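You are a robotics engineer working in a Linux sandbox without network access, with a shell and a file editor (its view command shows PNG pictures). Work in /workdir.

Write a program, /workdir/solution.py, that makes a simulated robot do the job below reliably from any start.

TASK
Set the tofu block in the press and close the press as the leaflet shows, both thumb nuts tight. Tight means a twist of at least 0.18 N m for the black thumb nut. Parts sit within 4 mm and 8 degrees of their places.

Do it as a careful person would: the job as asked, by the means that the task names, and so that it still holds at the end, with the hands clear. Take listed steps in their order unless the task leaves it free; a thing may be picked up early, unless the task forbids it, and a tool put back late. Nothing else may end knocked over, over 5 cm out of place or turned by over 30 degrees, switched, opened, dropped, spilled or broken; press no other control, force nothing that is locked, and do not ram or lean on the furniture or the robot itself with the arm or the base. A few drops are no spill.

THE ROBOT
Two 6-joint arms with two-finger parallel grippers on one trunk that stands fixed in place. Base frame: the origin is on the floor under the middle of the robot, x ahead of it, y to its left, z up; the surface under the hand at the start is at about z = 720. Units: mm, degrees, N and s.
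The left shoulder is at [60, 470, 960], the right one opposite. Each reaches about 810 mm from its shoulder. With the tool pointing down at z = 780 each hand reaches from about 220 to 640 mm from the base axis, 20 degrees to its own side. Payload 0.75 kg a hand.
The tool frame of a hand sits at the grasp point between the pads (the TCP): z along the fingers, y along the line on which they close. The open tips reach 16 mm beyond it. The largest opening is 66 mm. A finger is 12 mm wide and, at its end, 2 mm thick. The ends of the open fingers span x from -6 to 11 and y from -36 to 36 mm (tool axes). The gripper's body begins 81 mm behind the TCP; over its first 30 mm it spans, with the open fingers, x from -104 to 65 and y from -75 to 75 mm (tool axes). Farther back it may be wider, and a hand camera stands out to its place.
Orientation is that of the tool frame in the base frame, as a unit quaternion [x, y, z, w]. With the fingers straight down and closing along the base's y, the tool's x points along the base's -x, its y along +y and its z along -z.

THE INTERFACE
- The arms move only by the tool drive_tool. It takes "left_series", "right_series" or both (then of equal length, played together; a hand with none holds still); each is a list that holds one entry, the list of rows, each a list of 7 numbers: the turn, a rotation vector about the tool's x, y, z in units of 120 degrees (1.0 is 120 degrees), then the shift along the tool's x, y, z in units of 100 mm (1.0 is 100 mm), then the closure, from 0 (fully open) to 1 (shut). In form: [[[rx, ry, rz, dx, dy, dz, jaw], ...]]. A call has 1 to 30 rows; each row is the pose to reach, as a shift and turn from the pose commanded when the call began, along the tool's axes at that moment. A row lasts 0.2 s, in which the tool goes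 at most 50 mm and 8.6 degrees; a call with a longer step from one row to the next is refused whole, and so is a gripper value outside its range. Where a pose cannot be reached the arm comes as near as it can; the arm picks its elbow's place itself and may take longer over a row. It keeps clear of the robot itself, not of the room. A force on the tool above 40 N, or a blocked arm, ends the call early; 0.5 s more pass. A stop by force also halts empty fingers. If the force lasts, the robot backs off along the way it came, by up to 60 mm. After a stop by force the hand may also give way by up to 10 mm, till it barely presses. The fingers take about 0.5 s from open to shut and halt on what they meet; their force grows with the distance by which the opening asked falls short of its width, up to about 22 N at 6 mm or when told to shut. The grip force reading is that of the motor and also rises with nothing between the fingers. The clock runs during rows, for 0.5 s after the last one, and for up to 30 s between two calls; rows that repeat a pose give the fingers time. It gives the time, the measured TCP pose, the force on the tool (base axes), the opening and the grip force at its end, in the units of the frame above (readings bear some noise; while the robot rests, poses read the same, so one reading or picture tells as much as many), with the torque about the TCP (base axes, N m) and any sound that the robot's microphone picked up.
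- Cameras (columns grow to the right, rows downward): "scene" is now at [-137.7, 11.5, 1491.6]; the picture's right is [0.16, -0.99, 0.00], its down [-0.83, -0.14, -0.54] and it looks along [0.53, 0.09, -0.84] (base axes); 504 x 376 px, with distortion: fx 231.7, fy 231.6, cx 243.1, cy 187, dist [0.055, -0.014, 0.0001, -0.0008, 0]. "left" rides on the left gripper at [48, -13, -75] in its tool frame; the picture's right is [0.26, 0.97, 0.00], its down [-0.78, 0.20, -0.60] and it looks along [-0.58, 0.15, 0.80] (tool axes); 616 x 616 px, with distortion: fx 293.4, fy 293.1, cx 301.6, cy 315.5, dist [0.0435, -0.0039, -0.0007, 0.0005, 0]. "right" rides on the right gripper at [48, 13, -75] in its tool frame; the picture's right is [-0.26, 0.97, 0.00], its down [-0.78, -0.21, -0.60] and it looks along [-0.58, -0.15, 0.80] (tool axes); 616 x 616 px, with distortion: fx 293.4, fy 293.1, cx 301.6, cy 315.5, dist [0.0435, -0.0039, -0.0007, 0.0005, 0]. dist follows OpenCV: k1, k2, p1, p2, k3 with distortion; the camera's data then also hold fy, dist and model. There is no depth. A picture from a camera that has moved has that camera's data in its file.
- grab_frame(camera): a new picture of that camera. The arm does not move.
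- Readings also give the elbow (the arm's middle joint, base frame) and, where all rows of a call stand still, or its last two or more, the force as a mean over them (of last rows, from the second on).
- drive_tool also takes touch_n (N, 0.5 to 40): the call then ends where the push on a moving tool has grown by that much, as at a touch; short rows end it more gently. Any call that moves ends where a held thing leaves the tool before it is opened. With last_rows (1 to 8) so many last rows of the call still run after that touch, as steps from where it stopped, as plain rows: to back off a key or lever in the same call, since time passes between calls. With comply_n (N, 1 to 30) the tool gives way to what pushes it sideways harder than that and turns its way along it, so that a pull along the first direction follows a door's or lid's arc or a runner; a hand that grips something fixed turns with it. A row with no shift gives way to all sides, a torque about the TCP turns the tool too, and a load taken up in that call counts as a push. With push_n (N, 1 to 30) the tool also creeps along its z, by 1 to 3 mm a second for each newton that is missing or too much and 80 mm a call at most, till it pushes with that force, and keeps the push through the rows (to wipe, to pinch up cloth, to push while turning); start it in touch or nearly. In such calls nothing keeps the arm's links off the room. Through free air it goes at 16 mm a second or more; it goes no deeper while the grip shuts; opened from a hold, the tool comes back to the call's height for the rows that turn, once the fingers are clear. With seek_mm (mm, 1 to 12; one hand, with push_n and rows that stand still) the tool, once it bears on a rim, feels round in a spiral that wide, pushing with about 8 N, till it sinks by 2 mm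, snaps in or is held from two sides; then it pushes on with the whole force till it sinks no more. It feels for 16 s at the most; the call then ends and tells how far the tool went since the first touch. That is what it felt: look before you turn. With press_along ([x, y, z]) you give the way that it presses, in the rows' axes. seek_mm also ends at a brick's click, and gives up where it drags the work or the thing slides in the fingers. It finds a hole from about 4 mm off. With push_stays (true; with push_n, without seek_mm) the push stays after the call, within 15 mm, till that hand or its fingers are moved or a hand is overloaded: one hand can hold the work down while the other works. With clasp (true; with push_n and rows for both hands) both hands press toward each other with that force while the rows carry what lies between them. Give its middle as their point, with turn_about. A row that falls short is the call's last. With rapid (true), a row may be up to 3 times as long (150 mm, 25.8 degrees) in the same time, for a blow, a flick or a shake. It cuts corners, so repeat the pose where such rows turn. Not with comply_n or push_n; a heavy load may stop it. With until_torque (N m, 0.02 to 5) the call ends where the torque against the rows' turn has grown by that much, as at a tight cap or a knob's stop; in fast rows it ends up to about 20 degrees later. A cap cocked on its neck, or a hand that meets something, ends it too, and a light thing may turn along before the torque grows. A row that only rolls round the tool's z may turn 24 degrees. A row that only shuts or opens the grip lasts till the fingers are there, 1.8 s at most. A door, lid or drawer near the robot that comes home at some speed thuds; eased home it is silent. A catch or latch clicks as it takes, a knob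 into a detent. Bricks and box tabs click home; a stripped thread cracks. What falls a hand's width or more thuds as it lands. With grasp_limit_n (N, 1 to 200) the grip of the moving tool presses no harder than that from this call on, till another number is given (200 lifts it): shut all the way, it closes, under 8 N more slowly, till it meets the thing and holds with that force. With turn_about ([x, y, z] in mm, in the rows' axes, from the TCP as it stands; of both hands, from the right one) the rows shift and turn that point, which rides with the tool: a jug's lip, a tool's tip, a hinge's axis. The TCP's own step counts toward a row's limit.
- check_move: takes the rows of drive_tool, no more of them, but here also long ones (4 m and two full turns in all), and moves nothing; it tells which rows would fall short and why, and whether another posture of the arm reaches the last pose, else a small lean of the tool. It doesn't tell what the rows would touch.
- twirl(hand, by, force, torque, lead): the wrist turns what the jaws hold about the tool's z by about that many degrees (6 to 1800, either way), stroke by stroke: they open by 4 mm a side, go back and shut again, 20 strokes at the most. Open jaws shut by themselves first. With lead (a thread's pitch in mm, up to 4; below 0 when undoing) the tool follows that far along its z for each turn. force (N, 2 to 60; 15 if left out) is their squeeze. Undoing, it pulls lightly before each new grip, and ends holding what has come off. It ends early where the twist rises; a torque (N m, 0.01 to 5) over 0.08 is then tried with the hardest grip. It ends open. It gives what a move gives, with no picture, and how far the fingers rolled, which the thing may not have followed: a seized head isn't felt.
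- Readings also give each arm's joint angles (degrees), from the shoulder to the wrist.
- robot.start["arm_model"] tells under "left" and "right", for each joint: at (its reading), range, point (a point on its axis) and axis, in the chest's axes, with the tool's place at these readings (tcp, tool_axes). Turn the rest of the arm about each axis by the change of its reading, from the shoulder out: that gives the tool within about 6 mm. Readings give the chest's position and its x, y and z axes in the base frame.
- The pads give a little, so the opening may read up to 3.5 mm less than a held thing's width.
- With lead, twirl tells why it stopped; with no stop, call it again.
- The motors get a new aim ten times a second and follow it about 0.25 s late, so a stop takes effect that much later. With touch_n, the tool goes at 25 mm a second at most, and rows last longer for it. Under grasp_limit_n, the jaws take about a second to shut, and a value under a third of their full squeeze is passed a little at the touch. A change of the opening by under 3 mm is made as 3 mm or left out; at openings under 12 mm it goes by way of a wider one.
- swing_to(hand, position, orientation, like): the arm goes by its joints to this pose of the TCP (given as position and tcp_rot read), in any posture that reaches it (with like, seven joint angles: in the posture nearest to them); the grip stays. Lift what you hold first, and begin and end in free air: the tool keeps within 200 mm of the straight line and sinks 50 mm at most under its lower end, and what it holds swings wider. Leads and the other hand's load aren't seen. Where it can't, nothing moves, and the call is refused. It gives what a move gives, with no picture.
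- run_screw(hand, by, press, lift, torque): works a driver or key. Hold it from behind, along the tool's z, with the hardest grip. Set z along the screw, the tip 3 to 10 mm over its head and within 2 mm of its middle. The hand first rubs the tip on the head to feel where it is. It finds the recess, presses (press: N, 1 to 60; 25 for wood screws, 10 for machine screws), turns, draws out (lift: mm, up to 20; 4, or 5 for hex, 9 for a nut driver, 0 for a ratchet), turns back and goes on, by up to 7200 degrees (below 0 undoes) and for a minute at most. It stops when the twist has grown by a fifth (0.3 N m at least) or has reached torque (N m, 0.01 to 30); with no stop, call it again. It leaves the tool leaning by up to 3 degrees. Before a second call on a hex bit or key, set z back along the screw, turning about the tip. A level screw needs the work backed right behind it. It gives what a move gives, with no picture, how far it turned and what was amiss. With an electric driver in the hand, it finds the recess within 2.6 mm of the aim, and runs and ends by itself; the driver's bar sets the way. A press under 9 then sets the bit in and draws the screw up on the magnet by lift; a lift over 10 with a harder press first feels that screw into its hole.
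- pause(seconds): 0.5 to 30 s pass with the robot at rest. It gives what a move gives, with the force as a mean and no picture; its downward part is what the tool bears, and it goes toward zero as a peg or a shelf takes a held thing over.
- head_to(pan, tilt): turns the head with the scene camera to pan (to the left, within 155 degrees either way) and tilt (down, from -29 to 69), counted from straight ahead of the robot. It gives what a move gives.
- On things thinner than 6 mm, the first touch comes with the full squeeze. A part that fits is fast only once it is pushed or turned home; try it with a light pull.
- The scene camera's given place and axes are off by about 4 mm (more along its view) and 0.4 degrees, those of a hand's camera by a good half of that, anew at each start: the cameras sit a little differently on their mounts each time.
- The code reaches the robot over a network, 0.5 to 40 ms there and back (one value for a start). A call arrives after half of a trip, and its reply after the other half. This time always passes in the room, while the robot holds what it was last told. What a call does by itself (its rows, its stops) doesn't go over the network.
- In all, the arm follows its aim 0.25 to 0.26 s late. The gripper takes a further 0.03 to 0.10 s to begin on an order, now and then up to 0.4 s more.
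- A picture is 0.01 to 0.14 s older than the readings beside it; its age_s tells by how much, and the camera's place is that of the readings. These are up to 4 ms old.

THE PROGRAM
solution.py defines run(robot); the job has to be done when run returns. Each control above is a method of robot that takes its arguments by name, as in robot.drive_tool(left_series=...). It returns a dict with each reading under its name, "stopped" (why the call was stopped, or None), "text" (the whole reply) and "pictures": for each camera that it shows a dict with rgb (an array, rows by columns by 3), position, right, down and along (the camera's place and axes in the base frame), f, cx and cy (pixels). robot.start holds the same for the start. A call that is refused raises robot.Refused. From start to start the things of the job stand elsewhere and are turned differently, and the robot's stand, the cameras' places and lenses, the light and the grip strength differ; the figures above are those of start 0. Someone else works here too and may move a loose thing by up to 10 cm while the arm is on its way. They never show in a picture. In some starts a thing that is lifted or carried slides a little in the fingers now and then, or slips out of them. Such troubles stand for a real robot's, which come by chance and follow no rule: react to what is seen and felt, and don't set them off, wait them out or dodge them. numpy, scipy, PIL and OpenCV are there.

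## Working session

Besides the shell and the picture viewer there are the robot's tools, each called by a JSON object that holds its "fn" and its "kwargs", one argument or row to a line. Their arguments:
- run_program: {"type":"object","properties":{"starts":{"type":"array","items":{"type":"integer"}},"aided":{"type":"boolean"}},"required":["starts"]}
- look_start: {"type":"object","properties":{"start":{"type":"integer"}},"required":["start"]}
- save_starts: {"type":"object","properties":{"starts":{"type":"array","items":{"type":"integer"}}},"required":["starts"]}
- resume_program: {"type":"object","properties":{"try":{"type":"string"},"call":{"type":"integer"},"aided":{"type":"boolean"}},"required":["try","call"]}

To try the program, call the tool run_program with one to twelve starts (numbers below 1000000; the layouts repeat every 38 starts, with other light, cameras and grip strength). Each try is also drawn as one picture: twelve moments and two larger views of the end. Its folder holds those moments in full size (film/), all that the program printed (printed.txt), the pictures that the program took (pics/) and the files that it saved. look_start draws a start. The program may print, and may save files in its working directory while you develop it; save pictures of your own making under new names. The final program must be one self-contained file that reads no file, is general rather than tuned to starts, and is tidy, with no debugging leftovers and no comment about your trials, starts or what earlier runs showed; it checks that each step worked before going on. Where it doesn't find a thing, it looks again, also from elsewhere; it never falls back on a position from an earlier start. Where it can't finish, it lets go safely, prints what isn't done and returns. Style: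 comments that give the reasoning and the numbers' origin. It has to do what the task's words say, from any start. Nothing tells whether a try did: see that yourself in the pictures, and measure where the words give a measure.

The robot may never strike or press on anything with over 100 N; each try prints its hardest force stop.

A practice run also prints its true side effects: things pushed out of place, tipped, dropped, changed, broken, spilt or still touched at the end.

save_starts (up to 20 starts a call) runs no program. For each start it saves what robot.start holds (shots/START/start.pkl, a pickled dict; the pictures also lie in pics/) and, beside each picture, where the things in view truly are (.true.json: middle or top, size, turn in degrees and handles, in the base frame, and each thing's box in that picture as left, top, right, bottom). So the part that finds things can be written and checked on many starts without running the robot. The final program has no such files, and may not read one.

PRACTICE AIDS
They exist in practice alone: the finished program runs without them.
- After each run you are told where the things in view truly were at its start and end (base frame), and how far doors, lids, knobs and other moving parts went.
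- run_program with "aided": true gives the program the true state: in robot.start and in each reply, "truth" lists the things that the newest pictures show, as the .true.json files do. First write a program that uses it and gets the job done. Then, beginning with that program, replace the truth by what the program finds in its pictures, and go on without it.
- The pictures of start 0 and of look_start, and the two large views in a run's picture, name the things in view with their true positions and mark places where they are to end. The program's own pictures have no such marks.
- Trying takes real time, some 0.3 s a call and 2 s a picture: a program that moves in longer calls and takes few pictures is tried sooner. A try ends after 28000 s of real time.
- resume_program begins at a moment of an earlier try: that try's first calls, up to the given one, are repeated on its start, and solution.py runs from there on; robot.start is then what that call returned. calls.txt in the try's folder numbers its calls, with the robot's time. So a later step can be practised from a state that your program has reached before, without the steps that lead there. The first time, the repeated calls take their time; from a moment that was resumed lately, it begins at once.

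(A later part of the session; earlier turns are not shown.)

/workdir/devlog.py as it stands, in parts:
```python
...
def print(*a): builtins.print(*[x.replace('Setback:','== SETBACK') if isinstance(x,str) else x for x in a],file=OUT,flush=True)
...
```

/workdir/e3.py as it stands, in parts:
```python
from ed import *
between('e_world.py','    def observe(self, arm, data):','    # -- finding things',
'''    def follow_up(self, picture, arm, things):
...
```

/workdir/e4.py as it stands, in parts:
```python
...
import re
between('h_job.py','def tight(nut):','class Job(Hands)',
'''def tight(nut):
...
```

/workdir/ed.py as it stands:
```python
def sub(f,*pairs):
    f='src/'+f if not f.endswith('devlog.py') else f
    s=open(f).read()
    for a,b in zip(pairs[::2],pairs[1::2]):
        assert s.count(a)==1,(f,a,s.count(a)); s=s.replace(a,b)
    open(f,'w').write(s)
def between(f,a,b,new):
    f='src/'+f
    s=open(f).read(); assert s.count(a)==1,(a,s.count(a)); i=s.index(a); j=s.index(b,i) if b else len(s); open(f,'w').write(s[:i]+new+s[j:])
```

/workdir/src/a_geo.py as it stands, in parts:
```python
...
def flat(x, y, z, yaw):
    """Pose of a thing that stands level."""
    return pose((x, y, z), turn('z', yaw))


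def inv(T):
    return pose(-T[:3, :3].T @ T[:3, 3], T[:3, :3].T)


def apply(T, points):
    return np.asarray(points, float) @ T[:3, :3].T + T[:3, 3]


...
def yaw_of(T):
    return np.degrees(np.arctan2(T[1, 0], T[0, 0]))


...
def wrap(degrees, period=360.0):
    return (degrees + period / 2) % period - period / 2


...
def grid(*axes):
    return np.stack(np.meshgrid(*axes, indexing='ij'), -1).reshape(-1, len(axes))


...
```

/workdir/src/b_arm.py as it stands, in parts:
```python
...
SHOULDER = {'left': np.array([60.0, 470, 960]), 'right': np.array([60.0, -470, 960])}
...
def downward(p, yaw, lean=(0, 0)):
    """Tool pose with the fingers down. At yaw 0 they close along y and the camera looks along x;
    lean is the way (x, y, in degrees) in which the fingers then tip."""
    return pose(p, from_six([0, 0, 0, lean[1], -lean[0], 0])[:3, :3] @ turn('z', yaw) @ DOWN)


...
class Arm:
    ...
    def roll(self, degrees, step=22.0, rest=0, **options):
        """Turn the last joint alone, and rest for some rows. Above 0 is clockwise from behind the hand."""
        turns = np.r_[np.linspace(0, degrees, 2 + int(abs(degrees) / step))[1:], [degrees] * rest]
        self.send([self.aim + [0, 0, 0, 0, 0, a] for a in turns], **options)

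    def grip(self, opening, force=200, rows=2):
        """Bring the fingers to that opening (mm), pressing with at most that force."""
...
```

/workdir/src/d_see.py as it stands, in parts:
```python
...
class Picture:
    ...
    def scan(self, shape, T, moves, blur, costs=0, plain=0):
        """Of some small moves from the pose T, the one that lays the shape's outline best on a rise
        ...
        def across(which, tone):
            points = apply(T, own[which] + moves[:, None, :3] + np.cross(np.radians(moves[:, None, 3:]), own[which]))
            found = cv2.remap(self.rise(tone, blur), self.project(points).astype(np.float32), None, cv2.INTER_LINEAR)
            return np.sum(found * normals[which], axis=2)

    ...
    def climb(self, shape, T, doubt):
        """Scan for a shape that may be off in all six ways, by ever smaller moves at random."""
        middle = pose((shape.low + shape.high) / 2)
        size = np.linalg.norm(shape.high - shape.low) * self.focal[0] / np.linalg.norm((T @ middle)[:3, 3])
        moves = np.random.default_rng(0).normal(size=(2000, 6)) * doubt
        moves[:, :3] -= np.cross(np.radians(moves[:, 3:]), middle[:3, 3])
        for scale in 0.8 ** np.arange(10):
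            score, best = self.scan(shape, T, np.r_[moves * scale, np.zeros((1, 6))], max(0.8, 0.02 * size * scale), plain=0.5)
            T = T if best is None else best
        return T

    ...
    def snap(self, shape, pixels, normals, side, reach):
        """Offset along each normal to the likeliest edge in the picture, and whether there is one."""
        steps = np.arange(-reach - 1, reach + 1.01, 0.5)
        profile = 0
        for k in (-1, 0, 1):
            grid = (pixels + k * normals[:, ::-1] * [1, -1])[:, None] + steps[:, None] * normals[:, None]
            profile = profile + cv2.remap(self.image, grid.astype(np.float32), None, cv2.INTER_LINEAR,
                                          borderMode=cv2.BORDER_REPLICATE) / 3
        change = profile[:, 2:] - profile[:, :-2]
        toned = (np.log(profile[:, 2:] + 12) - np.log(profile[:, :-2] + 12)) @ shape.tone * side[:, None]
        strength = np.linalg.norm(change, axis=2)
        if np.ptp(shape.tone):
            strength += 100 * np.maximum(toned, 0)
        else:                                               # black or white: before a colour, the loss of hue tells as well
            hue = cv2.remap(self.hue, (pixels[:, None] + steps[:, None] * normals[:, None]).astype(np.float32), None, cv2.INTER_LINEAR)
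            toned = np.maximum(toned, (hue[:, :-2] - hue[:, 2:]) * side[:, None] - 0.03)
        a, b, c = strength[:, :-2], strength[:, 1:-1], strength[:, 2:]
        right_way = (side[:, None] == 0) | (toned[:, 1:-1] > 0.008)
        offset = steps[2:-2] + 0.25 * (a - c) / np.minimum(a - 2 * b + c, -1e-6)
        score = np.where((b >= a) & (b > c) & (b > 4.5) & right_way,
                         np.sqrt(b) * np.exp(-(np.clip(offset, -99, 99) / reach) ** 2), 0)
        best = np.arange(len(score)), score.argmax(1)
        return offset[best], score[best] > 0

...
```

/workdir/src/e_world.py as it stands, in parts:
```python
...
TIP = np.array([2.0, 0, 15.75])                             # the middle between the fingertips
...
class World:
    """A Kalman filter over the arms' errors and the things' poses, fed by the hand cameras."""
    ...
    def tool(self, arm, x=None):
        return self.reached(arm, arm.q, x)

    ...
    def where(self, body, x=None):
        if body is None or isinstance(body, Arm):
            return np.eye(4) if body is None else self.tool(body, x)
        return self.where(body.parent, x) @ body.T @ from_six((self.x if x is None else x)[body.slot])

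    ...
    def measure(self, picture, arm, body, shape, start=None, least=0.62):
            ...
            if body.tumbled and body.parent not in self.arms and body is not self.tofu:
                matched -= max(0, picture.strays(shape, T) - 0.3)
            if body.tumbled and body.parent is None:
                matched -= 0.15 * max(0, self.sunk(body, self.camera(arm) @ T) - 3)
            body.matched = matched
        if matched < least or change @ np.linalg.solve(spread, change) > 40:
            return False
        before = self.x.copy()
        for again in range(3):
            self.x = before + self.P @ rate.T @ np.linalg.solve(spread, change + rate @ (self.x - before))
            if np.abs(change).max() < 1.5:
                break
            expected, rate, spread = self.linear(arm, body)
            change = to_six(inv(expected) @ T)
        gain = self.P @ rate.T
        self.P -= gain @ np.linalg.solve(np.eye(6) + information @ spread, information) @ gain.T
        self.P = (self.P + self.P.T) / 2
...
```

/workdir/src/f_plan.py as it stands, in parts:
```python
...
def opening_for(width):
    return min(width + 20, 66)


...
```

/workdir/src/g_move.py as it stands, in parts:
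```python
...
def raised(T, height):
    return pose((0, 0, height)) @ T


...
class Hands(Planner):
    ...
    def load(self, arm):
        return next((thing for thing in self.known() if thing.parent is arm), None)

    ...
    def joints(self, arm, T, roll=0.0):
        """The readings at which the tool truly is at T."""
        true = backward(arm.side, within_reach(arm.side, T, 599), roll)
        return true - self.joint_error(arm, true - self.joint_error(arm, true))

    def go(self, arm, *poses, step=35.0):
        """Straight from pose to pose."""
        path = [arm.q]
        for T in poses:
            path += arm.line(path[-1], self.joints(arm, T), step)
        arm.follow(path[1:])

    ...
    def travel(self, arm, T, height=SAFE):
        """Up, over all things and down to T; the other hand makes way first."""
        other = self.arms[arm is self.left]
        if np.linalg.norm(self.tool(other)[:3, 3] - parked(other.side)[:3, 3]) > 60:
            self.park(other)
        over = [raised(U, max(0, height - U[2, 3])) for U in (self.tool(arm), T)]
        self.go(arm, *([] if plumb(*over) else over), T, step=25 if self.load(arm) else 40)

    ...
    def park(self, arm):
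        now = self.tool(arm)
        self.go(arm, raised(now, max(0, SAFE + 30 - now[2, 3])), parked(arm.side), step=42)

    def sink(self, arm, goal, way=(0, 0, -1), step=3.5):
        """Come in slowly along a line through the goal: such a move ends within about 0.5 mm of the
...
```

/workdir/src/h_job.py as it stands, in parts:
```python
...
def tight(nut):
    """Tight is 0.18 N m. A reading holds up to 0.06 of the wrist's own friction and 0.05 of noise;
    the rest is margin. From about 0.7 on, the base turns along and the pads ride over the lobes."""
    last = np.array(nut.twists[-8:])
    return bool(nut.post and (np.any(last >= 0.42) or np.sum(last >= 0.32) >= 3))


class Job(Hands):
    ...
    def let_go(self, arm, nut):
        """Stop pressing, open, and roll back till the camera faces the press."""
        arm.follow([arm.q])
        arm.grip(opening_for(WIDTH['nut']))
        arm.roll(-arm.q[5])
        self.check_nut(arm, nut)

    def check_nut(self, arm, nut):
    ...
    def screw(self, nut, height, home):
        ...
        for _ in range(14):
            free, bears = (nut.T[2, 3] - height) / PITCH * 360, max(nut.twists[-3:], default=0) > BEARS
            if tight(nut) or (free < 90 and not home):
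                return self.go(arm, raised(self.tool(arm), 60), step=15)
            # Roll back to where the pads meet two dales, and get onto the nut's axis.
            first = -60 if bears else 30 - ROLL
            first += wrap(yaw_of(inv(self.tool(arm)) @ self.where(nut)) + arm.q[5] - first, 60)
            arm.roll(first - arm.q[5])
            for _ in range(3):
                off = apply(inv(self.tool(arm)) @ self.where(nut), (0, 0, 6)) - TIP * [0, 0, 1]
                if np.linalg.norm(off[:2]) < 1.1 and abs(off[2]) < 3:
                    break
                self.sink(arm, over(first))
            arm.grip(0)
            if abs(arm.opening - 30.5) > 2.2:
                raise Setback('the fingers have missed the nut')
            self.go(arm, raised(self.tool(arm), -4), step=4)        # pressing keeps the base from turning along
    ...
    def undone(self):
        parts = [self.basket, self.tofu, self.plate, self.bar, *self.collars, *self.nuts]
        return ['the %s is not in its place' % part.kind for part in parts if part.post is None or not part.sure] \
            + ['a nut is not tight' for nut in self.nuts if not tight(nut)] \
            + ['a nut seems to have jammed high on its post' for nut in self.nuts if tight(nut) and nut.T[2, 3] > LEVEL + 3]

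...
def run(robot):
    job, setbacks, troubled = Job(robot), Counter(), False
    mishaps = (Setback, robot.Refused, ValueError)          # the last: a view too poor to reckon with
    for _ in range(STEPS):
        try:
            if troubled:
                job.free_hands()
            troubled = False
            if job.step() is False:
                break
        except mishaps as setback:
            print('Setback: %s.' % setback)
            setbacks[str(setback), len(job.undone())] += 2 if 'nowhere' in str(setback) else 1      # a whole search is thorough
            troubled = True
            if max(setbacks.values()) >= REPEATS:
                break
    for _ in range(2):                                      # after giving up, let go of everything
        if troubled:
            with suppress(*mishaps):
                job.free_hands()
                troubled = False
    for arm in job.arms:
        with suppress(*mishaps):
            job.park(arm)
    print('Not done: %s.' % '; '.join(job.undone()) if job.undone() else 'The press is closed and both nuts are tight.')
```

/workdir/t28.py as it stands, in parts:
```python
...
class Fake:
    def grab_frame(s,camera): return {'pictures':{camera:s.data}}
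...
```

```bash
cd /workdir; cat src/f_plan.py; head -c 1500 runs/039_start102/calls.txt; tail -n 30 runs/039_start102/calls.txt | cut -c1-200
```

```text
# ---------------------------------------------------------------- how to hold things, and where

REACH = 592                                                 # of the wrist; it leaves the elbow 25 degrees of bend

# The robot keeps its hands off its own body, which ends at this x below this z. Beside the fingers,
# the ends of their rail, the camera and the motor get there first. All as check_move tells it.
DECK_X, DECK_Z = 180, 842
OUTERMOST = np.r_[grid([-18, 6], [-76, 76], [-88, -130]), grid([64], [-13, 13], [-78]), grid([-111], [-12, 12], [-109, -150])]

WIDTH = {'base': 6, 'basket': 3, 'tofu': 56, 'plate': 16, 'bar': 30, 'collar': 24, 'nut': 31}       # between the pads

# Where a thing that has tumbled can be pinched: a point, the axis along which the fingers close, the width there.
X, Y, Z = np.eye(3)
PINCHES = {'nut': [((0, 0, 13), turn('z', a) @ X, 35 if a % 60 else 31) for a in range(0, 180, 30)],
           'collar': [((0, 0, 5), turn('z', a) @ X, 24) for a in range(0, 180, 15)] + [(p, Z, 10) for p in level(circle(6, n=6), 5)],
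           'bar': [((0, 0, 6), Y, 30), ((0, 0, 6), Z, 12)],
           'tofu': [((0, 0, 18), Y, 56), ((0, 0, 18), Z, 36)],
           'plate': [((0, 0, 17), Y, 16), ((0, 0, 3), Y, 58)] + [(p, Z, 6) for p in grid([-38, 0, 38], [-20, 20], [3])],
           'basket': [(p, X, 3) for p in grid([-51.5, 51.5], [-18, 0, 18], [36])] + [(p, Y, 3) for p in grid([-28, 28], [-31.5, 31.5], [36])]
           + [(p, Z, 46) for p in grid([-34, 34], [-26, 26], [23])]}

# Height of each part's underside in the closed press: floor 7, basket's bottom 4, tofu 36,
# plate with rib 28, bar 12, collar 10. Then the height at which it first meets what guides it.
SEATS = {'basket': (7, 15), 'tofu': (11, 53), 'plate': (47, 53), 'bar': (75, POST_TOP), 'collar': (87, POST_TOP), 'nut': (97, POST_TOP)}

Route = namedtuple('Route', 'cost arm grip width opening end')


def opening_for(width):
    return min(width + 20, 66)


@cache
def grips(kind):
    """Tool poses in a thing's frame, each with its cost, the cheapest first. The fingers may lean
    about the line on which they close, since the pads stay flat, best so that the camera comes to
    look from above. Leaning across that line is a last resort."""
    leans, slants = (0, 6, -6, 12, -12, 18, -18, 24, -24, 30, -30), (0, 6, -6)
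    if kind == 'base':                                      # by the middle of a long rim, leaning clear of the posts
        spots = [((x, 56 * k, 9), a, k * (1 if a else -1) * slant, abs(x) / 3 + slant)
                 for x in (0, 12, -12) for k in (1, -1) for a in (0, 180) for slant in (12, 18, 24, 30)]
        leans, slants = (0, 6, -6), (0,)
    elif kind == 'basket':                                  # by a long wall, with most of it before the camera
        spots = [((32 * k, 31.5 * j, 27), 90 - 90 * k, 0, 0) for k in (1, -1) for j in (1, -1)]
    elif kind == 'bar':
        spots = [((x, 0, z), a, 0, abs(x) / 2.5 + 2 * z + 4) for x in (0, 12, -12, 24, -24) for z in (-2, 4) for a in (0, 180)]
    elif kind in ('tofu', 'plate'):                         # the tofu's fingers come to stand in the basket's slots
        spots = [((0, 0, 15 if kind == 'tofu' else 10), a, 0, 0) for a in (0, 180)]
    else:                                                   # a nut where it is narrowest to the touch
        spots = [((0, 0, 6 if kind == 'nut' else 3.5), a, 0, 0) for a in range(0, 360, 60 if kind == 'nut' else 15)]
        slants = (0,)
    tip = TIP * [0, 1, 1] if kind == 'nut' else TIP         # a nut has to lie on the wrist's axis
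    found = [(cost + abs(lean) + 0.35 * lean + 5 * abs(more),
              pose(point, turn('z', azimuth) @ turn('x', slant + more) @ turn('y', -lean) @ DOWN) @ pose(-tip))
             for point, azimuth, slant, cost in spots for lean in leans for more in slants]
    return sorted(found, key=lambda pair: pair[0])


def pinches(kind, T):
    """Tool poses in the frame of a thing that lies at T, each with a cost and the width: from above,
    leaning as far as a hand can over a top."""
    for point, axis, width in PINCHES[kind]:
        for y in (axis, -axis) * bool(abs(T[2, :3] @ axis) < 0.75):
            x = unit(np.cross(T[2, :3], y))
            for lean, depth, aside in grid(span(48, 6), (7, 2), (0, 3, -3)):
                G = pose(point, np.c_[x, y, np.cross(x, y)] @ turn('y', -lean)) @ pose(aside * X + depth * Z - TIP)
                yield 0.1 * lean + 7 - depth + 4 * abs(aside), G, width


def alike(thing, T):
    """The poses in which a thing looks as it does at T."""
    return [T @ flat(0, 0, 0, yaw) for yaw in range(0, 360, 15 if thing.period < 180 else 180)]


class Planner(World):
    """Chooses the arm, the grip and the places for each move."""

    failures = ()                                           # arm and tool pose at each end of the moves that went wrong

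    def seat(self, thing, post=0):
        """Where a part belongs, with the base, and the basket within its play, where they are now."""
        T = self.where(self.base)
        if thing in (self.tofu, self.plate) and self.basket.parent is self.base:
            T = T @ flat(*np.clip(self.basket.T[:2, 3], -1.1, 1.1), 0, np.clip(wrap(yaw_of(self.basket.T), 180), -1.5, 1.5))
        return T @ pose((post * POST_X, 0, SEATS[thing.kind][0]))

    def obstacles(self, but):
        return [(thing.shape, self.where(thing) if thing.post is None else self.seat(thing, thing.post))
                for thing in self.known() if thing is not but and thing is not self.board]

    def off_deck(self, arm, T, hand):
        """Room between the robot's body and a hand at T, or on its way in. The robot goes by its readings."""
        if T[0, 3] > 380:
            return np.inf
        q, outline = backward(arm.side, T), np.r_[OUTERMOST, hand.cloud[hand.cloud[:, 2] > -61]]
        x, _, z = apply(forward(arm.side, q - self.joint_error(arm, q)), np.r_[outline, outline - [0, 0, 80]]).T
        return np.min(x + 3 * np.maximum(z - DECK_Z, 0)) - DECK_X

    def strain(self, arm, T, opening, obstacles, brush=0):
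        """Cost of having the open hand at T: for a stretched arm, a wrist near its stops, little
        room, and for having failed there before. The hand may brush things by that many mm."""
        long, q = stretch(arm.side, T), backward(arm.side, T)
        if not 230 < long < REACH + 4 or abs(q[5]) > 158 or not 18 < q[4] < 120 or abs(q[3]) > 75:
            return np.inf
        hand, board = hand_shape(opening), self.where(self.board)
        points = apply(inv(board) @ T, hand.cloud)
        under = np.where(np.all(np.abs(points[:, :2]) < [342, 167], axis=1), BOARD_TOP - TABLE, 0)
        if np.any(points[:, 2] < under + np.where(hand.cloud[:, 2] < -35, 5, 0.4)):
            return np.inf
        room = min(gap(hand, T, *other) for other in obstacles + [(RESTS, board)]) + brush
        room = min(room, np.min(205 + 0.25 * points[:, 2] - points[:, 1]))      # the leaflet leans back behind the board
        room = min(room, self.off_deck(arm, T, hand))
        if room < 1:
            return np.inf
        failed = sum(side == arm.side and np.all(np.abs(to_six(inv(T) @ U)) < [25, 25, 25, 9, 9, 9]) for side, U in self.failures)
        return (3 * max(0, 10 - room) + 15 * max(0, 2.5 - room) + max(0, long - 575) / 3 + 5 * max(0, long - REACH)
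                + max(0, abs(q[5]) - 100) / 10 + 5 * failed)

    def route(self, thing, start, goal, upright=False, obstacles=None):
        """The best arm, grip and goal pose to take a thing from start to goal, with the cost; or None."""
        obstacles, best = self.obstacles(thing) if obstacles is None else obstacles, None
        goals, width = [goal] if thing is self.base else alike(thing, goal), WIDTH[thing.kind]

        def strain(arm, T, G):                              # a hand that holds the base must clear what stands on it
            riding = [(part.shape, T @ part.T) for part in self.known() if part.parent is thing]
            return self.strain(arm, T @ G, opening_for(width), obstacles + riding + [(thing.shape, T)] * (thing is self.base))

        for arm in self.arms:
            if max(np.linalg.norm(T[:2, 3] - SHOULDER[arm.side][:2]) for T in (start, goal)) > 780:
                continue
            for cost, G in grips(thing.kind):
                if best and cost >= best.cost or upright and cost > 0:
                    break
                ends = sorted((end for end in goals if stretch(arm.side, end @ G) < REACH + 4),
                              key=lambda end: abs(backward(arm.side, end @ G)[5]))
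                cost += strain(arm, start, G) if ends else np.inf
                for end in ends[:12:1 + len(ends) // 8]:
                    if cost >= (best.cost if best else np.inf):
                        break
                    total = cost + strain(arm, end, G)
                    if total < (best.cost if best else np.inf):
                        best = Route(total, arm, G, width, opening_for(width), end)
        return best

    def spaces(self, margin, taken):
        """Places on the board that keep a margin from its edge, and the room between each and some shapes."""
        places = apply(self.where(self.board), level(grid(span(340 - margin, 12), span(165 - margin, 12)), 9))
        beyond = [np.abs(apply(inv(T), places) - (s.low + s.high) / 2) - (s.high - s.low) / 2 for s, T in taken]
        return places, np.linalg.norm(np.maximum(beyond, 0)[..., :2], axis=2).min(0)

    def stopover(self, thing, goal, reserved=()):
        """A route to another, free place from which the goal (if any) can be reached in one go.
        The reserved shapes are kept clear, too."""
        board, start = self.where(self.board), self.where(thing)
        if not self.route(thing, start, start):
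            return None
        narrow = thing.shape.high[1]
        radius = np.linalg.norm(thing.shape.high[:2]) if thing.period > 60 else narrow
        taken = self.obstacles(thing) + list(reserved) + [(RESTS, board)]
        places, room = self.spaces(min(radius, narrow + 20) + 6, taken)

        def beyond(points, arm):
            return np.maximum(np.linalg.norm(points[..., :2] - SHOULDER[arm.side][:2], axis=-1) - 565, 0)

        far = np.linalg.norm(places - start[:3, 3], axis=1)
        cost = np.min([beyond(places, arm) + beyond(start[:3, 3], arm) for arm in self.arms], axis=0)
        if goal is not None:
            cost += 2 * np.min([beyond(places, arm) + beyond(goal[:3, 3], arm) for arm in self.arms], axis=0)
        cost += 2 * np.maximum(radius + 35 - room, 0) + 0.03 * far + np.where((room > narrow + 8) & (far > 30), 0, np.inf)
        if goal is not None and thing.period < 180 and self.bar.post is not None and thing.parent is None:
            places = np.r_[places, apply(self.seat(self.bar), [(x, 0, 12) for x in (0, 22, -22)])]
            cost = np.r_[cost, [30, 31, 31]]                # both arms reach the middle of the fitted bar
        best = None
        for tried in range(30):
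            k = cost.argmin()
            if cost[k] == np.inf or best and tried > 4:
                break
            cost[np.linalg.norm(places - places[k], axis=1) < 20] = np.inf
            for yaw in (0,) if thing.period < 180 else range(0, 180, 30):
                T = flat(*places[k], yaw_of(start) + yaw)
                if thing.period > 60 and min(gap(thing.shape, T, *other) for other in taken) < 10:
                    continue
                there = self.route(thing, start, T)
                onward = there and (goal is None or self.route(thing, there.end, goal, thing.kind == 'nut', taken[:-1]))
                if onward:
                    there = there._replace(cost=there.cost + (0 if goal is None else onward.cost))
                    best = there if not best or there.cost < best.cost else best
        return best

    def righting(self, thing):
        """A route that takes a tumbled thing to a roomy place and as near to upright as one grip can.
        The hand leans one way to take it and the other way to set it down: a quarter turn at best."""
        start, obstacles, best = self.where(thing), self.obstacles(thing), None
        taken = obstacles + [(RESTS, self.where(self.board))]
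        places, room = self.spaces(50, taken)
        options = []
        for cost, G, width in pinches(thing.kind, start):
            level_pose = turn('x', 180 * (len(LIES[thing.kind]) == 1 and G[2, 2] > 0))      # some have no wrong side up
            way = level_pose @ G[:3, 2]
            options.append((cost, np.degrees(np.arccos(-way[2])), unit(np.cross(Z, way)), level_pose, G, width))
        for arm in self.arms:
            comfort = (2 * np.maximum(110 - room, 0) + np.maximum(np.linalg.norm(places - SHOULDER[arm.side], axis=1) - 520, 0)
                       + np.maximum(340 - places[:, 0], 0) + 0.05 * np.linalg.norm(places - start[:3, 3], axis=1))
            place = places[comfort.argmin()]
            for cost, angle, axis, level_pose, G, width in sorted(options, key=lambda option: option[0] + 2 * max(option[1] - 46, 0)):
                cost += 0.1 * comfort.min()
                if best and cost + 2 * max(angle - 46, 0) >= best.cost:
                    break
                # In a tight spot the fingers open less, and the arm is soft enough to let them brush past.
                least, opening = min((self.strain(arm, start @ G, opening, obstacles + [(thing.shape, start)], brush) + 10 * brush, opening)
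                                     for opening, brush in ((opening_for(width), 0), (min(width + 9, 66), 3)))
                cost += least
                for left, yaw in grid(np.unique(np.maximum(angle - np.array([46, 38, 25]), 0)), range(0, 360, 30)):
                    if cost + 2 * left >= (best.cost if best else np.inf):
                        break
                    end = flat(*place, yaw) @ thing.lying(from_six(np.r_[0, 0, 0, axis * left])[:3, :3] @ level_pose)
                    total = cost + 2 * left + self.strain(arm, end @ G, opening_for(width), obstacles)
                    if total < (best.cost if best else np.inf) and min(gap(thing.shape, end, *other) for other in taken) > 10:
                        best = Route(total, arm, G, width, opening, end)
        return best

    def workable(self, T, reach):
        """With the base at T, can upright hands set the tofu and turn both nuts, and can the bar get there?"""
        def within(arm, point):
            return stretch(arm.side, downward(apply(T, point), 0)) < reach

        def far(arm, U):
            return np.linalg.norm(U[:2, 3] - SHOULDER[arm.side][:2])

        return (all(any(within(arm, (x, 0, POST_TOP + 25)) for arm in self.arms) for x in (POST_X, -POST_X))
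                and (self.tofu.post is not None or any(within(arm, (0, 0, 45)) and far(arm, self.where(self.tofu)) < 690 for arm in self.arms))
                and (self.bar.post is not None or any(max(far(arm, T), far(arm, self.where(self.bar))) < reach + 90 for arm in self.arms)))

    def work_place(self):
        """The nearest workable place for the base, as a route, with the loose things that are in the way of it
        and the shapes that the base and the hand take on that way."""
        board, start = self.where(self.board), self.where(self.base)
        fixed = [(RESTS, board)] + [(self.bar.shape, self.where(self.bar))] * (self.bar.parent is None)
        loose = [thing for thing in self.loose() if thing is not self.bar]
        yaw = yaw_of(start) + wrap(yaw_of(board) - yaw_of(start), 180)
        goals = [flat(*place, yaw) for place in apply(board, level(grid(span(235, 8), span(104, 8)), 9))]
        goals = sorted((T for T in goals if self.workable(T, REACH - 9)), key=lambda T: np.linalg.norm(T[:3, 3] - start[:3, 3]))
        best = None
        for goal in goals[:60]:
            way = [flat(*(start[:3, 3] + f * (goal[:3, 3] - start[:3, 3])), yaw_of(start) + f * (yaw - yaw_of(start))) for f in (0.33, 0.67, 1)]
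            if min(gap(self.base.shape, T, *other) for T in way for other in fixed) < 10:
                continue
            route = self.route(self.base, start, goal, obstacles=fixed[1:])
            if route:
                swept = [(self.base.shape, T) for T in way] + [(hand_shape(route.opening), T @ route.grip) for T in [start] + way]
                blocking = [thing for thing in loose if min(gap(thing.shape, self.where(thing), *s) for s in swept) < 9]
                cost = route.cost / 2 + np.linalg.norm(goal[:3, 3] - start[:3, 3]) + 60 * (len(blocking) + (self.tofu in blocking))
                if not best or cost < best[0]:
                    best = (cost, route, blocking, swept)
        return best and best[1:]
1 1.3 s swing_to
2 3.2 s swing_to
3 4.2 s head_to
4 4.3 s grab_frame
5 13.5 s drive_tool
6 13.5 s grab_frame
7 16.0 s drive_tool
8 16.0 s grab_frame
9 16.2 s grab_frame
10 30.8 s drive_tool
11 30.8 s grab_frame
12 35.0 s drive_tool
13 35.0 s grab_frame
14 37.8 s drive_tool
15 37.8 s grab_frame
16 40.8 s drive_tool
17 44.5 s drive_tool
18 44.5 s grab_frame
19 47.2 s drive_tool
20 47.2 s grab_frame
21 47.4 s grab_frame
22 52.2 s drive_tool
23 52.2 s grab_frame
24 56.2 s drive_tool
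25 56.2 s grab_frame
26 59.0 s drive_tool
27 59.0 s grab_frame
28 64.0 s drive_tool
29 67.2 s drive_tool
30 67.2 s grab_frame
31 70.1 s drive_tool
32 71.8 s drive_tool
33 71.8 s grab_frame
34 75.0 s drive_tool
35 76.1 s drive_tool
36 77.6 s drive_tool
37 77.7 s grab_frame
38 82.5 s drive_tool
39 82.6 s grab_frame
40 85.1 s drive_tool
41 85.2 s grab_frame
42 89.0 s drive_tool
43 89.0 s grab_frame
44 91.0 s drive_tool
45 91.0 s grab_frame
46 92.9 s drive_tool
47 92.9 s grab_frame
48 95.0 s drive_tool
49 96.0 s drive_tool
50 96.0 s grab_frame
51 98.4 s drive_tool
52 100.0 s drive_tool
53 101.1 s drive_tool
54 101.1 s grab_frame
55 110.3 s drive_tool
56 113.6 s drive_tool
57 113.6 s grab_frame
58 117.2 s drive_tool
59 119.1 s drive_tool
60 119.1 s grab_frame
61 122.3 s drive_tool
62 123.9 s drive_tool
63 125.0 s drive_tool
64 126.1 s drive_tool
65 127.7 s drive_tool
66 127.7 s grab_frame
67 132.4 s drive_tool
68 132.4 s grab_frame
69 136.7 s drive_tool
70 136.7 s grab_frame
71 138.4 s drive_tool
72 138.4 555 970.6 s drive_tool
556 971.7 s drive_tool
557 972.9 s drive_tool
558 974.2 s drive_tool
559 975.9 s drive_tool
560 977.4 s drive_tool
561 979.0 s drive_tool
562 980.5 s drive_tool
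563 982.0 s drive_tool
564 982.9 s drive_tool
565 984.0 s drive_tool
566 985.6 s drive_tool
567 985.6 s grab_frame
568 988.5 s drive_tool
569 989.6 s drive_tool
570 990.7 s drive_tool
571 992.0 s drive_tool
572 993.6 s drive_tool
573 995.1 s drive_tool
574 996.6 s drive_tool
575 998.1 s drive_tool
576 999.7 s drive_tool
577 1001.2 s drive_tool
578 1002.1 s drive_tool
579 1003.2 s drive_tool
580 1004.0 s drive_tool
581 1004.0 s grab_frame
582 1007.3 s drive_tool
583 1009.6 s drive_tool
584 1010.7 s drive_tool
```

```bash
cd /workdir; python3 - <<'EOF'
from ed import *
sub('d_see.py', "            score, best = self.scan(shape, T, np.r_[moves * scale", "            _, best = self.scan(shape, T, np.r_[moves * scale",
 "            grid = (pixels + k * normals[:, ::-1] * [1, -1])[:, None] + steps[:, None] * normals[:, None]\n            profile = profile + cv2.remap(self.image, grid.astype(np.float32)",
 "            across = (pixels + k * normals[:, ::-1] * [1, -1])[:, None] + steps[:, None] * normals[:, None]\n            profile = profile + cv2.remap(self.image, across.astype(np.float32)")
sub('e_world.py', "for again in range(3):", "for _ in range(3):")
sub('h_job.py', """    print('Not done: %s.' % '; '.join(job.undone()) if job.undone() else 'The press is closed and both nuts are tight.')""",
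"""    if job.undone():
        print('Not done: %s.' % '; '.join(job.undone()))
    else:
        print('The press is closed. The nuts were tightened to %.2f and %.2f N m.' % tuple(max(nut.twists[-8:]) for nut in job.nuts))""")
EOF
cat devlog.py; cat t58.py; cat > exp18.py <<'EOF'


# ---- test: do the nuts still hold at the end?
_job = []
_init = World.__init__
def _keep(self, robot):
    _init(self, robot); _job.append(self)
World.__init__ = _keep
_whole = run

def run(robot):
    _whole(robot)
    job = _job[-1]
    robot.pause(seconds=30); robot.pause(seconds=30)
    def truth(tag):
        t = robot.grab_frame(camera='scene')['truth']
        t = t if isinstance(t, list) else sum((v for v in t.values()), [])
        print(tag, [{k: v for k, v in x.items() if 'box' not in k and 'size' not in k} for x in t if 'nut' in str(x.get('name', x)) or 'press base' in str(x.get('name', x))])
    truth('before')
    for limit in (0.24, 0.31):
        for nut in job.nuts:
            def over(roll):
                T = downward(apply(job.where(nut), (0, 0, 6 + TIP[2])), 0)
                return T @ flat(0, 0, 0, roll - job.joints(arm, T)[5])
            arm = min(job.arms, key=lambda arm: np.linalg.norm(job.where(nut)[:2, 3] - SHOULDER[arm.side][:2]))
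            job.travel(arm, raised(over(0), 45))
            arm.grip(opening_for(31))
            job.check_nut(arm, nut)
            first = -60
            first += wrap(yaw_of(inv(job.tool(arm)) @ job.where(nut)) + arm.q[5] - first, 60)
            arm.roll(first - arm.q[5] - 6); arm.roll(6)
            job.sink(arm, over(first))
            free = []
            for _ in range(2):
                arm.roll(1.5, step=6, rest=3); free.append(round(arm.twist, 2))
            arm.grip(0)
            job.go(arm, raised(job.tool(arm), -4), step=4)
            seq, q0 = [], arm.q[5]
            for _ in range(24):
                arm.roll(1.5, step=6, rest=5)
                seq.append((round(arm.q[5] - q0, 1), round(arm.twist, 2)))
                if len(seq) > 1 and min(seq[-1][1], seq[-2][1]) >= limit:
                    break
            print('nut at post', nut.post, 'y %.0f' % job.where(nut)[1, 3], 'job twists', np.round(nut.twists[-8:], 2).tolist(), 'empty', free, 'test', [(float(a), float(b)) for a, b in seq])
            job.let_go(arm, nut)
            job.go(arm, raised(job.tool(arm), 60), step=15)
        for arm in job.arms:
            job.park(arm)
        truth('after %.2f' % limit)
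EOF
./mk.sh exp18.py; python3 - <<'EOF'
import pickle,glob
s=pickle.load(open('/workdir/shots/0/start.pkl','rb'))
print(s.keys())
import json
f=glob.glob('/workdir/shots/0/**/*.true.json',recursive=True)[0]
print(open(f).read()[:900])
L=pickle.load(open('/workdir/runs/038_start75/log.pkl','rb'))
print(type(L),len(L)); print({k:(v if k=='truth' else type(v)) for k,v in L[-1].items()} if isinstance(L[-1],dict) else type(L[-1]))
EOF
```

```text
# ---- dev logging
import pickle, time, os
np.set_printoptions(precision=2, suppress=True, linewidth=200)
NAMES = {'tofu press base': 'base', 'press basket': 'basket', 'tofu block': 'tofu', 'pressing plate': 'plate', 'cross bar': 'bar', 'white collar': 'collar', 'black thumb nut': 'nut','grey prep board':'board'}
class Spy:
    def __init__(s, robot):
        s.r=robot; s.start=robot.start; s.Refused=robot.Refused; s.n=0; s.last=None; s.t=0; s.real={}; s.trace=open('trace.txt','w')
    def __getattr__(s,name):
        f=getattr(s.r,name)
        def call(**kw):
            s.n+=1; t0=time.time(); rep=f(**kw); s.last=rep; s.t=rep.get('time_s',s.t); s.real[name]=s.real.get(name,0)+time.time()-t0
            side='left' if 'left_series' in kw or kw.get('hand')=='left' else 'right'
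            if name=='drive_tool': s.trace.write('%d %.1f real %.1f %s rows %d %s F %s M %s open %s grip %s pics %d\n'%(s.n,s.t,time.time()-t0,side,len(kw[side+'_series'][0]),rep[side+'_position'],rep[side+'_force'],rep[side+'_moment'],rep[side+'_opening'],rep[side+'_grip_force'],len(rep.get('pictures') or {}))); s.trace.flush()
            if any('out of reach' in k for k in rep): print('   [%d] STOPPED reach'%s.n,[v for k,v in rep.items() if 'out of reach' in k])
            if 'measured one' in rep['text'] and not rep.get('stopped'): print('   [%d] RESET'%s.n,rep['text'][:300])
            if rep.get('stopped'): print('   [%d] %s STOPPED: %s'%(s.n,name,rep['stopped']))
            if 'sound' in rep['text'].lower() or 'hear' in rep['text'].lower(): print('   [%d] sound'%s.n,[l for l in rep['text'].split('\n') if 'sound' in l.lower() or 'hear' in l.lower()])
            return rep
        return call
LOG=[]; CK={}
_observe=World.observe
def observe(self,arm,data):
    state=dict(x=self.x.copy(),P=self.P.copy(),looked=[a.looked_from for a in self.arms],things=[(t.T,None if t.parent is None else t.parent.side if isinstance(t.parent,Arm) else self.things.index(t.parent),t.sure) for t in self.things],tumbled=[t.tumbled for t in self.things],q=[a.q for a in self.arms],seat=[a.seat for a in self.arms])
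    pic=_observe(self,arm,data)
    truth=self.robot.last.get('truth')
    C=inv(self.camera(arm))
    LOG.append(dict(side=arm.side,pic=data,truth=truth,q=arm.q.copy(),opening=arm.opening,state=state,call=self.robot.n,
        poses=[(t.kind,C@self.where(t)) for t in self.known()],tool=C@self.tool(arm)))
    s='  pic%d [%d] %s z%.0f '%(len(LOG)-1,self.robot.n,arm.side[0],self.tool(arm)[2,3])+' '.join('%s%.2f%s'%(t.kind[:4],t.matched,'' if t.seen else '!') for t in self.known() if t.matched)
    held=[t for t in self.known() if t.parent is arm]
    if held:
        t=held[0]; E=inv(self.where(self.base))@self.where(t); s+=' | held %s rel %s'%(to_six(inv(getattr(self,'G',np.eye(4))@np.eye(4))@inv(t.T)).round(1),np.r_[E[:3,3],wrap(yaw_of(E),180),tilt_of(E)].round(1))
        if truth:
            tp=[(NAMES[u['name']],flat(*u['centre'][:2],u['foot_top_z'][0],u['yaw'])) for u in truth if u['name'] in NAMES]
            B=[P for k,P in tp if k=='base']; H=[P for k,P in tp if k==t.kind]
            if B: self.trueB=B[0]
            if H and hasattr(self,'trueB'):
                B=self.trueB
                if abs(wrap(yaw_of(B)-yaw_of(self.where(self.base))))>90: B=B@flat(0,0,0,180)
                F=min((inv(B)@P for P in H),key=lambda F:np.linalg.norm(F[:3,3]-E[:3,3])); s+=' true %s'%np.r_[F[:3,3],wrap(yaw_of(F),180)].round(1)
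    for t in self.things:
        if t.tumbled and t.parent is not arm:
            s+=' || %s est %s'%(t.kind,None if t.T is None else np.r_[apply(self.where(t),(t.shape.low+t.shape.high)/2),tilt_of(self.where(t))].round())
            s+=' true %s'%[np.r_[u['centre'],u['tilt']].astype(int).tolist() for u in truth or [] if NAMES.get(u['name'])==t.kind]
    print(s)
    return pic
World.observe=observe
TR=[]
_follow=Arm.follow
def follow(self,path):
    q0=self.q.copy(); _follow(self,path)
    TR.append(dict(n=self.robot.n,side=self.side,q0=q0,path=np.array(path),q=self.q.copy(),aim=self.aim.copy(),F=self.robot.last[self.side+'_force'],opening=self.opening,grip=self.squeeze))
Arm.follow=follow
import builtins
OUT=open('out.txt','w')
def print(*a): builtins.print(*[x.replace('Setback:','== SETBACK') if isinstance(x,str) else x for x in a],file=OUT,flush=True)
_run=run
def run(robot):
    t0=time.time(); spy=Spy(robot)
    try: _run(spy)
    finally:
        for l in LOG: l['pic']=dict(l['pic'],rgb=cv2.imencode('.png',l['pic']['rgb'])[1])
        pickle.dump(LOG,open('log.pkl','wb')); pickle.dump(TR,open('tr.pkl','wb')); builtins.print('calls',spy.n,'pics',len(LOG),'sim %.0f real %.0f cpu %.0f'%(spy.t,time.time()-t0,time.process_time()),{k:round(v) for k,v in spy.real.items()})

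def checkpoint(w,name,quiet=False):
    st=dict(x=w.x,P=w.P,n=w.robot.n,arms=[{k:v for k,v in a.__dict__.items() if k not in('robot','reply')} for a in w.arms],
        things=[({k:v for k,v in t.__dict__.items() if k not in('shape','parent')},None if t.parent is None else (w.arms+w.things).index(t.parent)) for t in w.things],
        extra={k:v for k,v in w.__dict__.items() if k not in('x','P','robot','arms','things','left','right','base','board','bar','plate','tofu','basket','nuts','collars') and isinstance(v,(int,float,np.ndarray,str,tuple))})
    CK[w.robot.n]=pickle.dumps(st); pickle.dump(CK,open('ck.pkl','wb')); print('-- call',w.robot.n,'t',w.robot.t)
def restore(cls,robot,path,n=None):
    class F: start=pickle.load(open('/workdir/shots/0/start.pkl','rb'))
    w=cls(F); st=pickle.load(open(path,'rb')); st=pickle.loads(st[n]) if n is not None else st; w.robot=robot; robot.n=st['n']; w.x,w.P=st['x'],st['P']; w.__dict__.update(st['extra'])
    for a,d in zip(w.arms,st['arms']): a.__dict__.update(d); a.robot=robot
    for t,(d,p) in zip(w.things,st['things']): t.__dict__.update(d); t.parent=None if p is None else (w.arms+w.things)[p]
    return w

_step=Job.step
def step(self):
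    checkpoint(self,str(self.robot.n),quiet=True); return _step(self)
Job.step=step

def hook(cls,name,before=None,after=None):
    f=getattr(cls,name)
    def g(*a,**k):
        if before: before(*a,**k)
        r=f(*a,**k)
        if after: after(r,*a,**k)
        return r
    setattr(cls,name,g)
hook(Hands,'sink',after=lambda r,s,arm,*a,**k: print('   sink',np.round(r,2),arm.push))
hook(Hands,'pick',after=lambda r,s,t,route: print('   gripped',route.arm.opening,route.arm.squeeze))
hook(Job,'carry',lambda s,t,r,sup,fin: print('==',getattr(fin,'__name__','install'),t.kind,r.arm.side,round(r.cost),r.end[:3,3].round(),to_six(r.grip).round()))
hook(Job,'search',lambda s,t: print('== search',t.kind))
hook(Job,'screw',lambda s,nut,height,home: print('== screw',nut.post,round(height,1),home))
hook(Job,'turn_nut',after=lambda r,s,arm,nut,deg,**k: 'rest' in k and print('   twist',round(deg),round(arm.twist,2),round(arm.aim[5]-arm.q[5],2),arm.push,arm.opening))
hook(Job,'check_nut',after=lambda r,s,arm,nut: print('   nut',to_six(nut.T).round(1),to_six(s.where(s.base))[[0,1,5]].round(1)))
hook(Job,'seated',after=lambda r,s,t,post: r and print('== seated',t.kind,to_six(inv(s.seat(t,post))@s.where(t)).round(1)))
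import glob,re
for f in sorted(glob.glob('runs/03[78]*/out.txt')):
    tw={}; post=None
    for l in open(f):
        if l.startswith('== screw'): post=l.split()[2]
        if l.startswith('   twist'): tw.setdefault(post,[]).append(float(l.split()[2]))
    print(f[5:-8],*[v[-6:] for v in tw.values()])
dict_keys(['stopped', 'text', 'time_s', 'left_position', 'left_tcp_rot', 'left_force', 'left_moment', 'left_opening', 'left_grip_force', 'left_joint angles', 'left_elbow', 'right_position', 'right_tcp_rot', 'right_force', 'right_moment', 'right_opening', 'right_grip_force', 'right_joint angles', 'right_elbow', 'chest position', 'chest axes', 'head pan, tilt', 'pictures', 'arm_model'])
{"time_s": 0.0, "things": [{"name": "press basket", "centre": [526.0, 248.0, 752.0], "size": [106.0, 66.0, 46.0], "yaw": 97.0, "tilt": 0, "foot_top_z": [729.0, 775.0], "box": [199, 136, 226, 156]}, {"name": "tofu block", "centre": [319.0, 313.0, 747.0], "size": [96.0, 56.0, 36.0], "yaw": 51.0, "tilt": 0, "foot_top_z": [729.0, 765.0], "box": [170, 170, 197, 198]}, {"name": "pressing plate", "centre": [298.0, 106.0, 743.0], "size": [98.0, 58.0, 28.0], "yaw": -117.0, "tilt": 0, "foot_top_z": [729.0, 757.0], "box": [222, 186, 251, 211]}, {"name": "cross bar", "centre": [437.0, -205.0, 745.0], "size": [188.0, 30.0, 12.0], "yaw": -90.0, "tilt": 0, "foot_top_z": [739.0, 751.0], "box": [296, 171, 346, 185]}, {"name": "white collar", "centre": [387.0, -370.0, 725.0], "size": [24.0, 24.0, 10.0], "yaw": -101.0, "tilt": 0, "foot_top_z": [720.0, 730.0], "box": [359, 193, 368, 201]}, {"name": "white c
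<class 'list'> 131
{'side': <class 'str'>, 'pic': <class 'dict'>, 'truth': [{'name': 'press basket', 'centre': [416.0, 56.0, 760.0], 'size': [106.0, 66.0, 46.0], 'yaw': 90.0, 'tilt': 0, 'foot_top_z': [737.0, 783.0]}, {'name': 'tofu block', 'centre': [417.0, 56.0, 759.0], 'size': [96.0, 56.0, 36.0], 'yaw': 89.0, 'tilt': 0, 'foot_top_z': [741.0, 777.0]}, {'name': 'pressing plate', 'centre': [415.0, 56.0, 791.0], 'size': [98.0, 58.0, 28.0], 'yaw': 89.0, 'tilt': 0, 'foot_top_z': [777.0, 805.0]}, {'name': 'cross bar', 'centre': [416.0, 56.0, 811.0], 'size': [188.0, 30.0, 12.0], 'yaw': -91.0, 'tilt': 0, 'foot_top_z': [804.0, 818.0]}, {'name': 'white collar', 'centre': [413.0, -19.0, 822.0], 'size': [24.0, 24.0, 10.0], 'yaw': 95.0, 'tilt': 0, 'foot_top_z': [817.0, 827.0]}, {'name': 'white collar', 'centre': [416.0, 132.0, 821.0], 'size': [24.0, 24.0, 10.0], 'yaw': 104.0, 'tilt': 0, 'foot_top_z': [816.0, 827.0]}, {'name': 'black thumb nut', 'centre': [417.0, 132.0, 838.0], 'size': [36.0, 31.0, 23.0], 'yaw': -126.0, 'tilt': 0, 'foot_top_z': [826.0, 850.0]}, {'name': 'black thumb nut', 'centre': [415.0, -20.0, 839.0], 'size': [36.0, 31.0, 23.0], 'yaw': 35.0, 'tilt': 0, 'foot_top_z': [827.0, 850.0]}, {'name': 'tofu press base', 'centre': [416.0, 56.0, 782.0], 'size': [200.0, 116.0, 107.0], 'yaw': -91.0, 'tilt': 0, 'foot_top_z': [729.0, 836.0]}, {'name': 'grey prep board', 'centre': [358.0, 70.0, 729.0], 'size': [680.0, 330.0, 19.0], 'yaw': -90.0, 'tilt': 0, 'foot_top_z': [720.0, 739.0]}, {'name': 'tofu press leaflet', 'centre': [683.0, 116.0, 853.0], 'size': [420.0, 193.0, 265.0], 'yaw': -84.0, 'tilt': 0, 'foot_top_z': [720.0, 985.0]}, {'name': 'red pusher', 'centre': [292.0, 640.0, 763.0], 'size': [45.0, 45.0, 86.0], 'yaw': -90.0, 'tilt': 0, 'foot_top_z': [720.0, 806.0]}, {'name':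 'black wiper cage', 'centre': [312.0, 750.0, 750.0], 'size': [110.0, 110.0, 60.0], 'yaw': -90.0, 'tilt': 0, 'foot_top_z': [720.0, 780.0]}, {'name': 'cone strainer', 'centre': [447.0, 740.0, 756.0], 'size': [98.0, 98.0, 72.0], 'yaw': -90.0, 'tilt': 0, 'foot_top_z': [720.0, 792.0]}], 'q': <class 'numpy.ndarray'>, 'opening': <class 'float'>, 'state': <class 'dict'>, 'call': <class 'int'>, 'poses': <class 'list'>, 'tool': <class 'numpy.ndarray'>}
```

{"fn": "run_program", "kwargs": {
  "starts": [103,104],
  "aided": true
}}

```text
start 103: the program ran to its end; ended at 1196 s after 637 calls; force stops 0; side effects: none; picture: runs/040_start103/film.png
truly, at the start (base frame, mm): press basket middle [601.0, 203.0, 752.0], turned -40.0 degrees; tofu block middle [392.0, 285.0, 747.0], turned 123.0 degrees; pressing plate middle [418.0, -16.0, 743.0], turned 152.0 degrees; cross bar middle [537.0, -205.0, 745.0], turned -90.0 degrees; white collar middle [346.0, 71.0, 734.0], turned 21.0 degrees; white collar middle [600.0, -247.0, 734.0], turned -100.0 degrees; black thumb nut middle [358.0, -189.0, 740.0], turned 0.0 degrees; black thumb nut middle [472.0, -367.0, 731.0], turned -109.0 degrees; grey prep board middle [507.0, 20.0, 729.0], turned -90.0 degrees; tofu press base middle [587.0, 20.0, 782.0], turned -90.0 degrees
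truly, at the end (base frame, mm): press basket middle [446.0, 27.0, 760.0], turned -91.0 degrees; tofu block middle [446.0, 28.0, 759.0], turned 90.0 degrees; pressing plate middle [446.0, 26.0, 791.0], turned -90.0 degrees; cross bar middle [445.0, 28.0, 811.0], turned -91.0 degrees; white collar middle [447.0, 102.0, 822.0], turned -173.0 degrees; white collar middle [444.0, -49.0, 822.0], turned -39.0 degrees; black thumb nut middle [447.0, 103.0, 838.0], turned -159.0 degrees; black thumb nut middle [445.0, -49.0, 839.0], turned 14.0 degrees; black sign middle [368.0, -565.0, 762.0], turned -90.0 degrees; sign foot middle [367.0, -565.0, 731.0], turned -90.0 degrees; red pusher middle [442.0, 590.0, 763.0], turned -90.0 degrees; toothpick cup middle [367.0, -670.0, 755.0], turned 90.0 degrees; black wiper cage middle [462.0, 700.0, 750.0], turned -90.0 degrees; green napkin middle [571.0, -605.0, 738.0], its own corners [[643.0, -727.0, 721.0], [616.0, -637.0, 721.0], [510.0, -557.0, 722.0], [641.0, -621.0, 721.0]], 21% lying open
Setback: the nut is not as it was.
Setback: the nut is not as it was.
The press is closed. The nuts were tightened to 0.39 and 0.44 N m.
before [{'name': 'black thumb nut', 'centre': [445.0, 103.0, 838.0], 'yaw': -157.0, 'tilt': 0, 'foot_top_z': [826.0, 850.0]}, {'name': 'black thumb nut', 'centre': [446.0, -49.0, 839.0], 'yaw': 19.0, 'tilt': 0, 'foot_top_z': [827.0, 850.0]}]
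nut at post -1 y -44 job twists [0.26, 0.27, 0.3, 0.3, 0.3, 0.38, 0.36, 0.39] empty [np.float64(-0.03), np.float64(-0.04)] test [(0.4, 0.26), (1.5, 0.32)]
nut at post 1 y 108 job twists [0.11, 0.16, 0.22, 0.25, 0.28, 0.3, 0.36, 0.44] empty [np.float64(-0.02), np.float64(-0.01)] test [(0.2, 0.29), (0.5, 0.61)]
after 0.24 [{'name': 'black thumb nut', 'centre': [446.0, 103.0, 838.0], 'yaw': -158.0, 'tilt': 0, 'foot_top_z': [826.0, 850.0]}, {'name': 'black thumb nut', 'centre': [446.0, -49.0, 839.0], 'yaw': 17.0, 'tilt': 0, 'foot_top_z': [827.0, 850.0]}]
nut at post -1 y -44 job twists [0.26, 0.27, 0.3, 0.3, 0.3, 0.38, 0.36, 0.39] empty [np.float64(0.01), np.float64(0.02)] test [(0.4, 0.27), (1.5, 0.35), (3.0, 0.37)]
nut at post 1 y 108 job twists [0.11, 0.16, 0.22, 0.25, 0.28, 0.3, 0.36, 0.44] empty [np.float64(-0.01), np.float64(-0.03)] test [(0.0, 0.31), (0.3, 0.62)]
after 0.31 [{'name': 'black thumb nut', 'centre': [447.0, 103.0, 838.0], 'yaw': -159.0, 'tilt': 0, 'foot_top_z': [826.0, 850.0]}, {'name': 'black thumb nut', 'centre': [445.0, -49.0, 839.0], 'yaw': 14.0, 'tilt': 0, 'foot_top_z': [827.0, 850.0]}]

start 104: the program crashed; ended at 1036 s after 401 calls; force stops 0; side effects: none; picture: runs/040_start104/film.png
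truly, at the start (base frame, mm): press basket middle [537.0, 293.0, 752.0], turned -8.0 degrees; tofu block middle [360.0, 290.0, 747.0], turned -113.0 degrees; pressing plate middle [341.0, 91.0, 743.0], turned 50.0 degrees; cross bar middle [487.0, -205.0, 745.0], turned -90.0 degrees; white collar middle [421.0, -41.0, 734.0], turned 54.0 degrees; white collar middle [345.0, -186.0, 734.0], turned -39.0 degrees; black thumb nut middle [294.0, -168.0, 740.0], turned 78.0 degrees; black thumb nut middle [337.0, -250.0, 740.0], turned 9.0 degrees; grey prep board middle [457.0, 20.0, 729.0], turned -90.0 degrees; tofu press base middle [537.0, 20.0, 782.0], turned -90.0 degrees; red pusher middle [392.0, 590.0, 763.0], turned -90.0 degrees
truly, at the end (base frame, mm): press basket middle [435.0, 34.0, 760.0], turned -85.0 degrees; tofu block middle [437.0, 34.0, 759.0], turned 95.0 degrees; pressing plate middle [434.0, 34.0, 791.0], turned -86.0 degrees; cross bar middle [435.0, 33.0, 811.0], turned 94.0 degrees; white collar middle [430.0, 109.0, 822.0], turned 143.0 degrees; white collar middle [440.0, -42.0, 822.0], turned -51.0 degrees; black thumb nut middle [441.0, -42.0, 845.0], turned -129.0 degrees; black thumb nut middle [409.0, -101.0, 740.0], turned 26.0 degrees; tofu press base middle [436.0, 34.0, 782.0], turned -86.0 degrees; grey prep board middle [457.0, 20.0, 729.0], turned -90.0 degrees; red pusher middle [392.0, 590.0, 763.0], turned -90.0 degrees; tofu press leaflet middle [746.0, -66.0, 853.0], turned -93.0 degrees; black wiper cage middle [412.0, 700.0, 750.0], turned -90.0 degrees; cone strainer middle [547.0, 690.0, 756.0], turned -90.0 degrees
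Setback: the right arm was stopped in row 5 (right hand): the held thing left the tool; the commanded pose is now the measured one.
Setback: the nut is not as it was.
Setback: the nut is not as it was.
Setback: the nut is not as it was.
Setback: the nut is not as it was.
Setback: the nut is not as it was.
Not done: the nut is not in its place; a nut is not tight; a nut is not tight.
before [{'name': 'black thumb nut', 'centre': [441.0, -39.0, 845.0], 'yaw': -50.0, 'tilt': 0, 'foot_top_z': [834.0, 857.0]}, {'name': 'black thumb nut', 'centre': [408.0, -104.0, 740.0], 'yaw': 35.0, 'tilt': 0, 'foot_top_z': [729.0, 752.0]}]
nut at post None y -105 job twists [] empty [np.float64(-0.01), np.float64(0.04)] test [(0.5, 0.24), (2.0, 0.33)]
Traceback (most recent call last):
  File "solution.py", line 2061, in run
    job.check_nut(arm, nut)
    ~~~~~~~~~~~~~^^^^^^^^^^
  File "solution.py", line 1921, in check_nut
    raise Setback('the nut is not where it was')
<run_path>.Setback: the nut is not where it was
```

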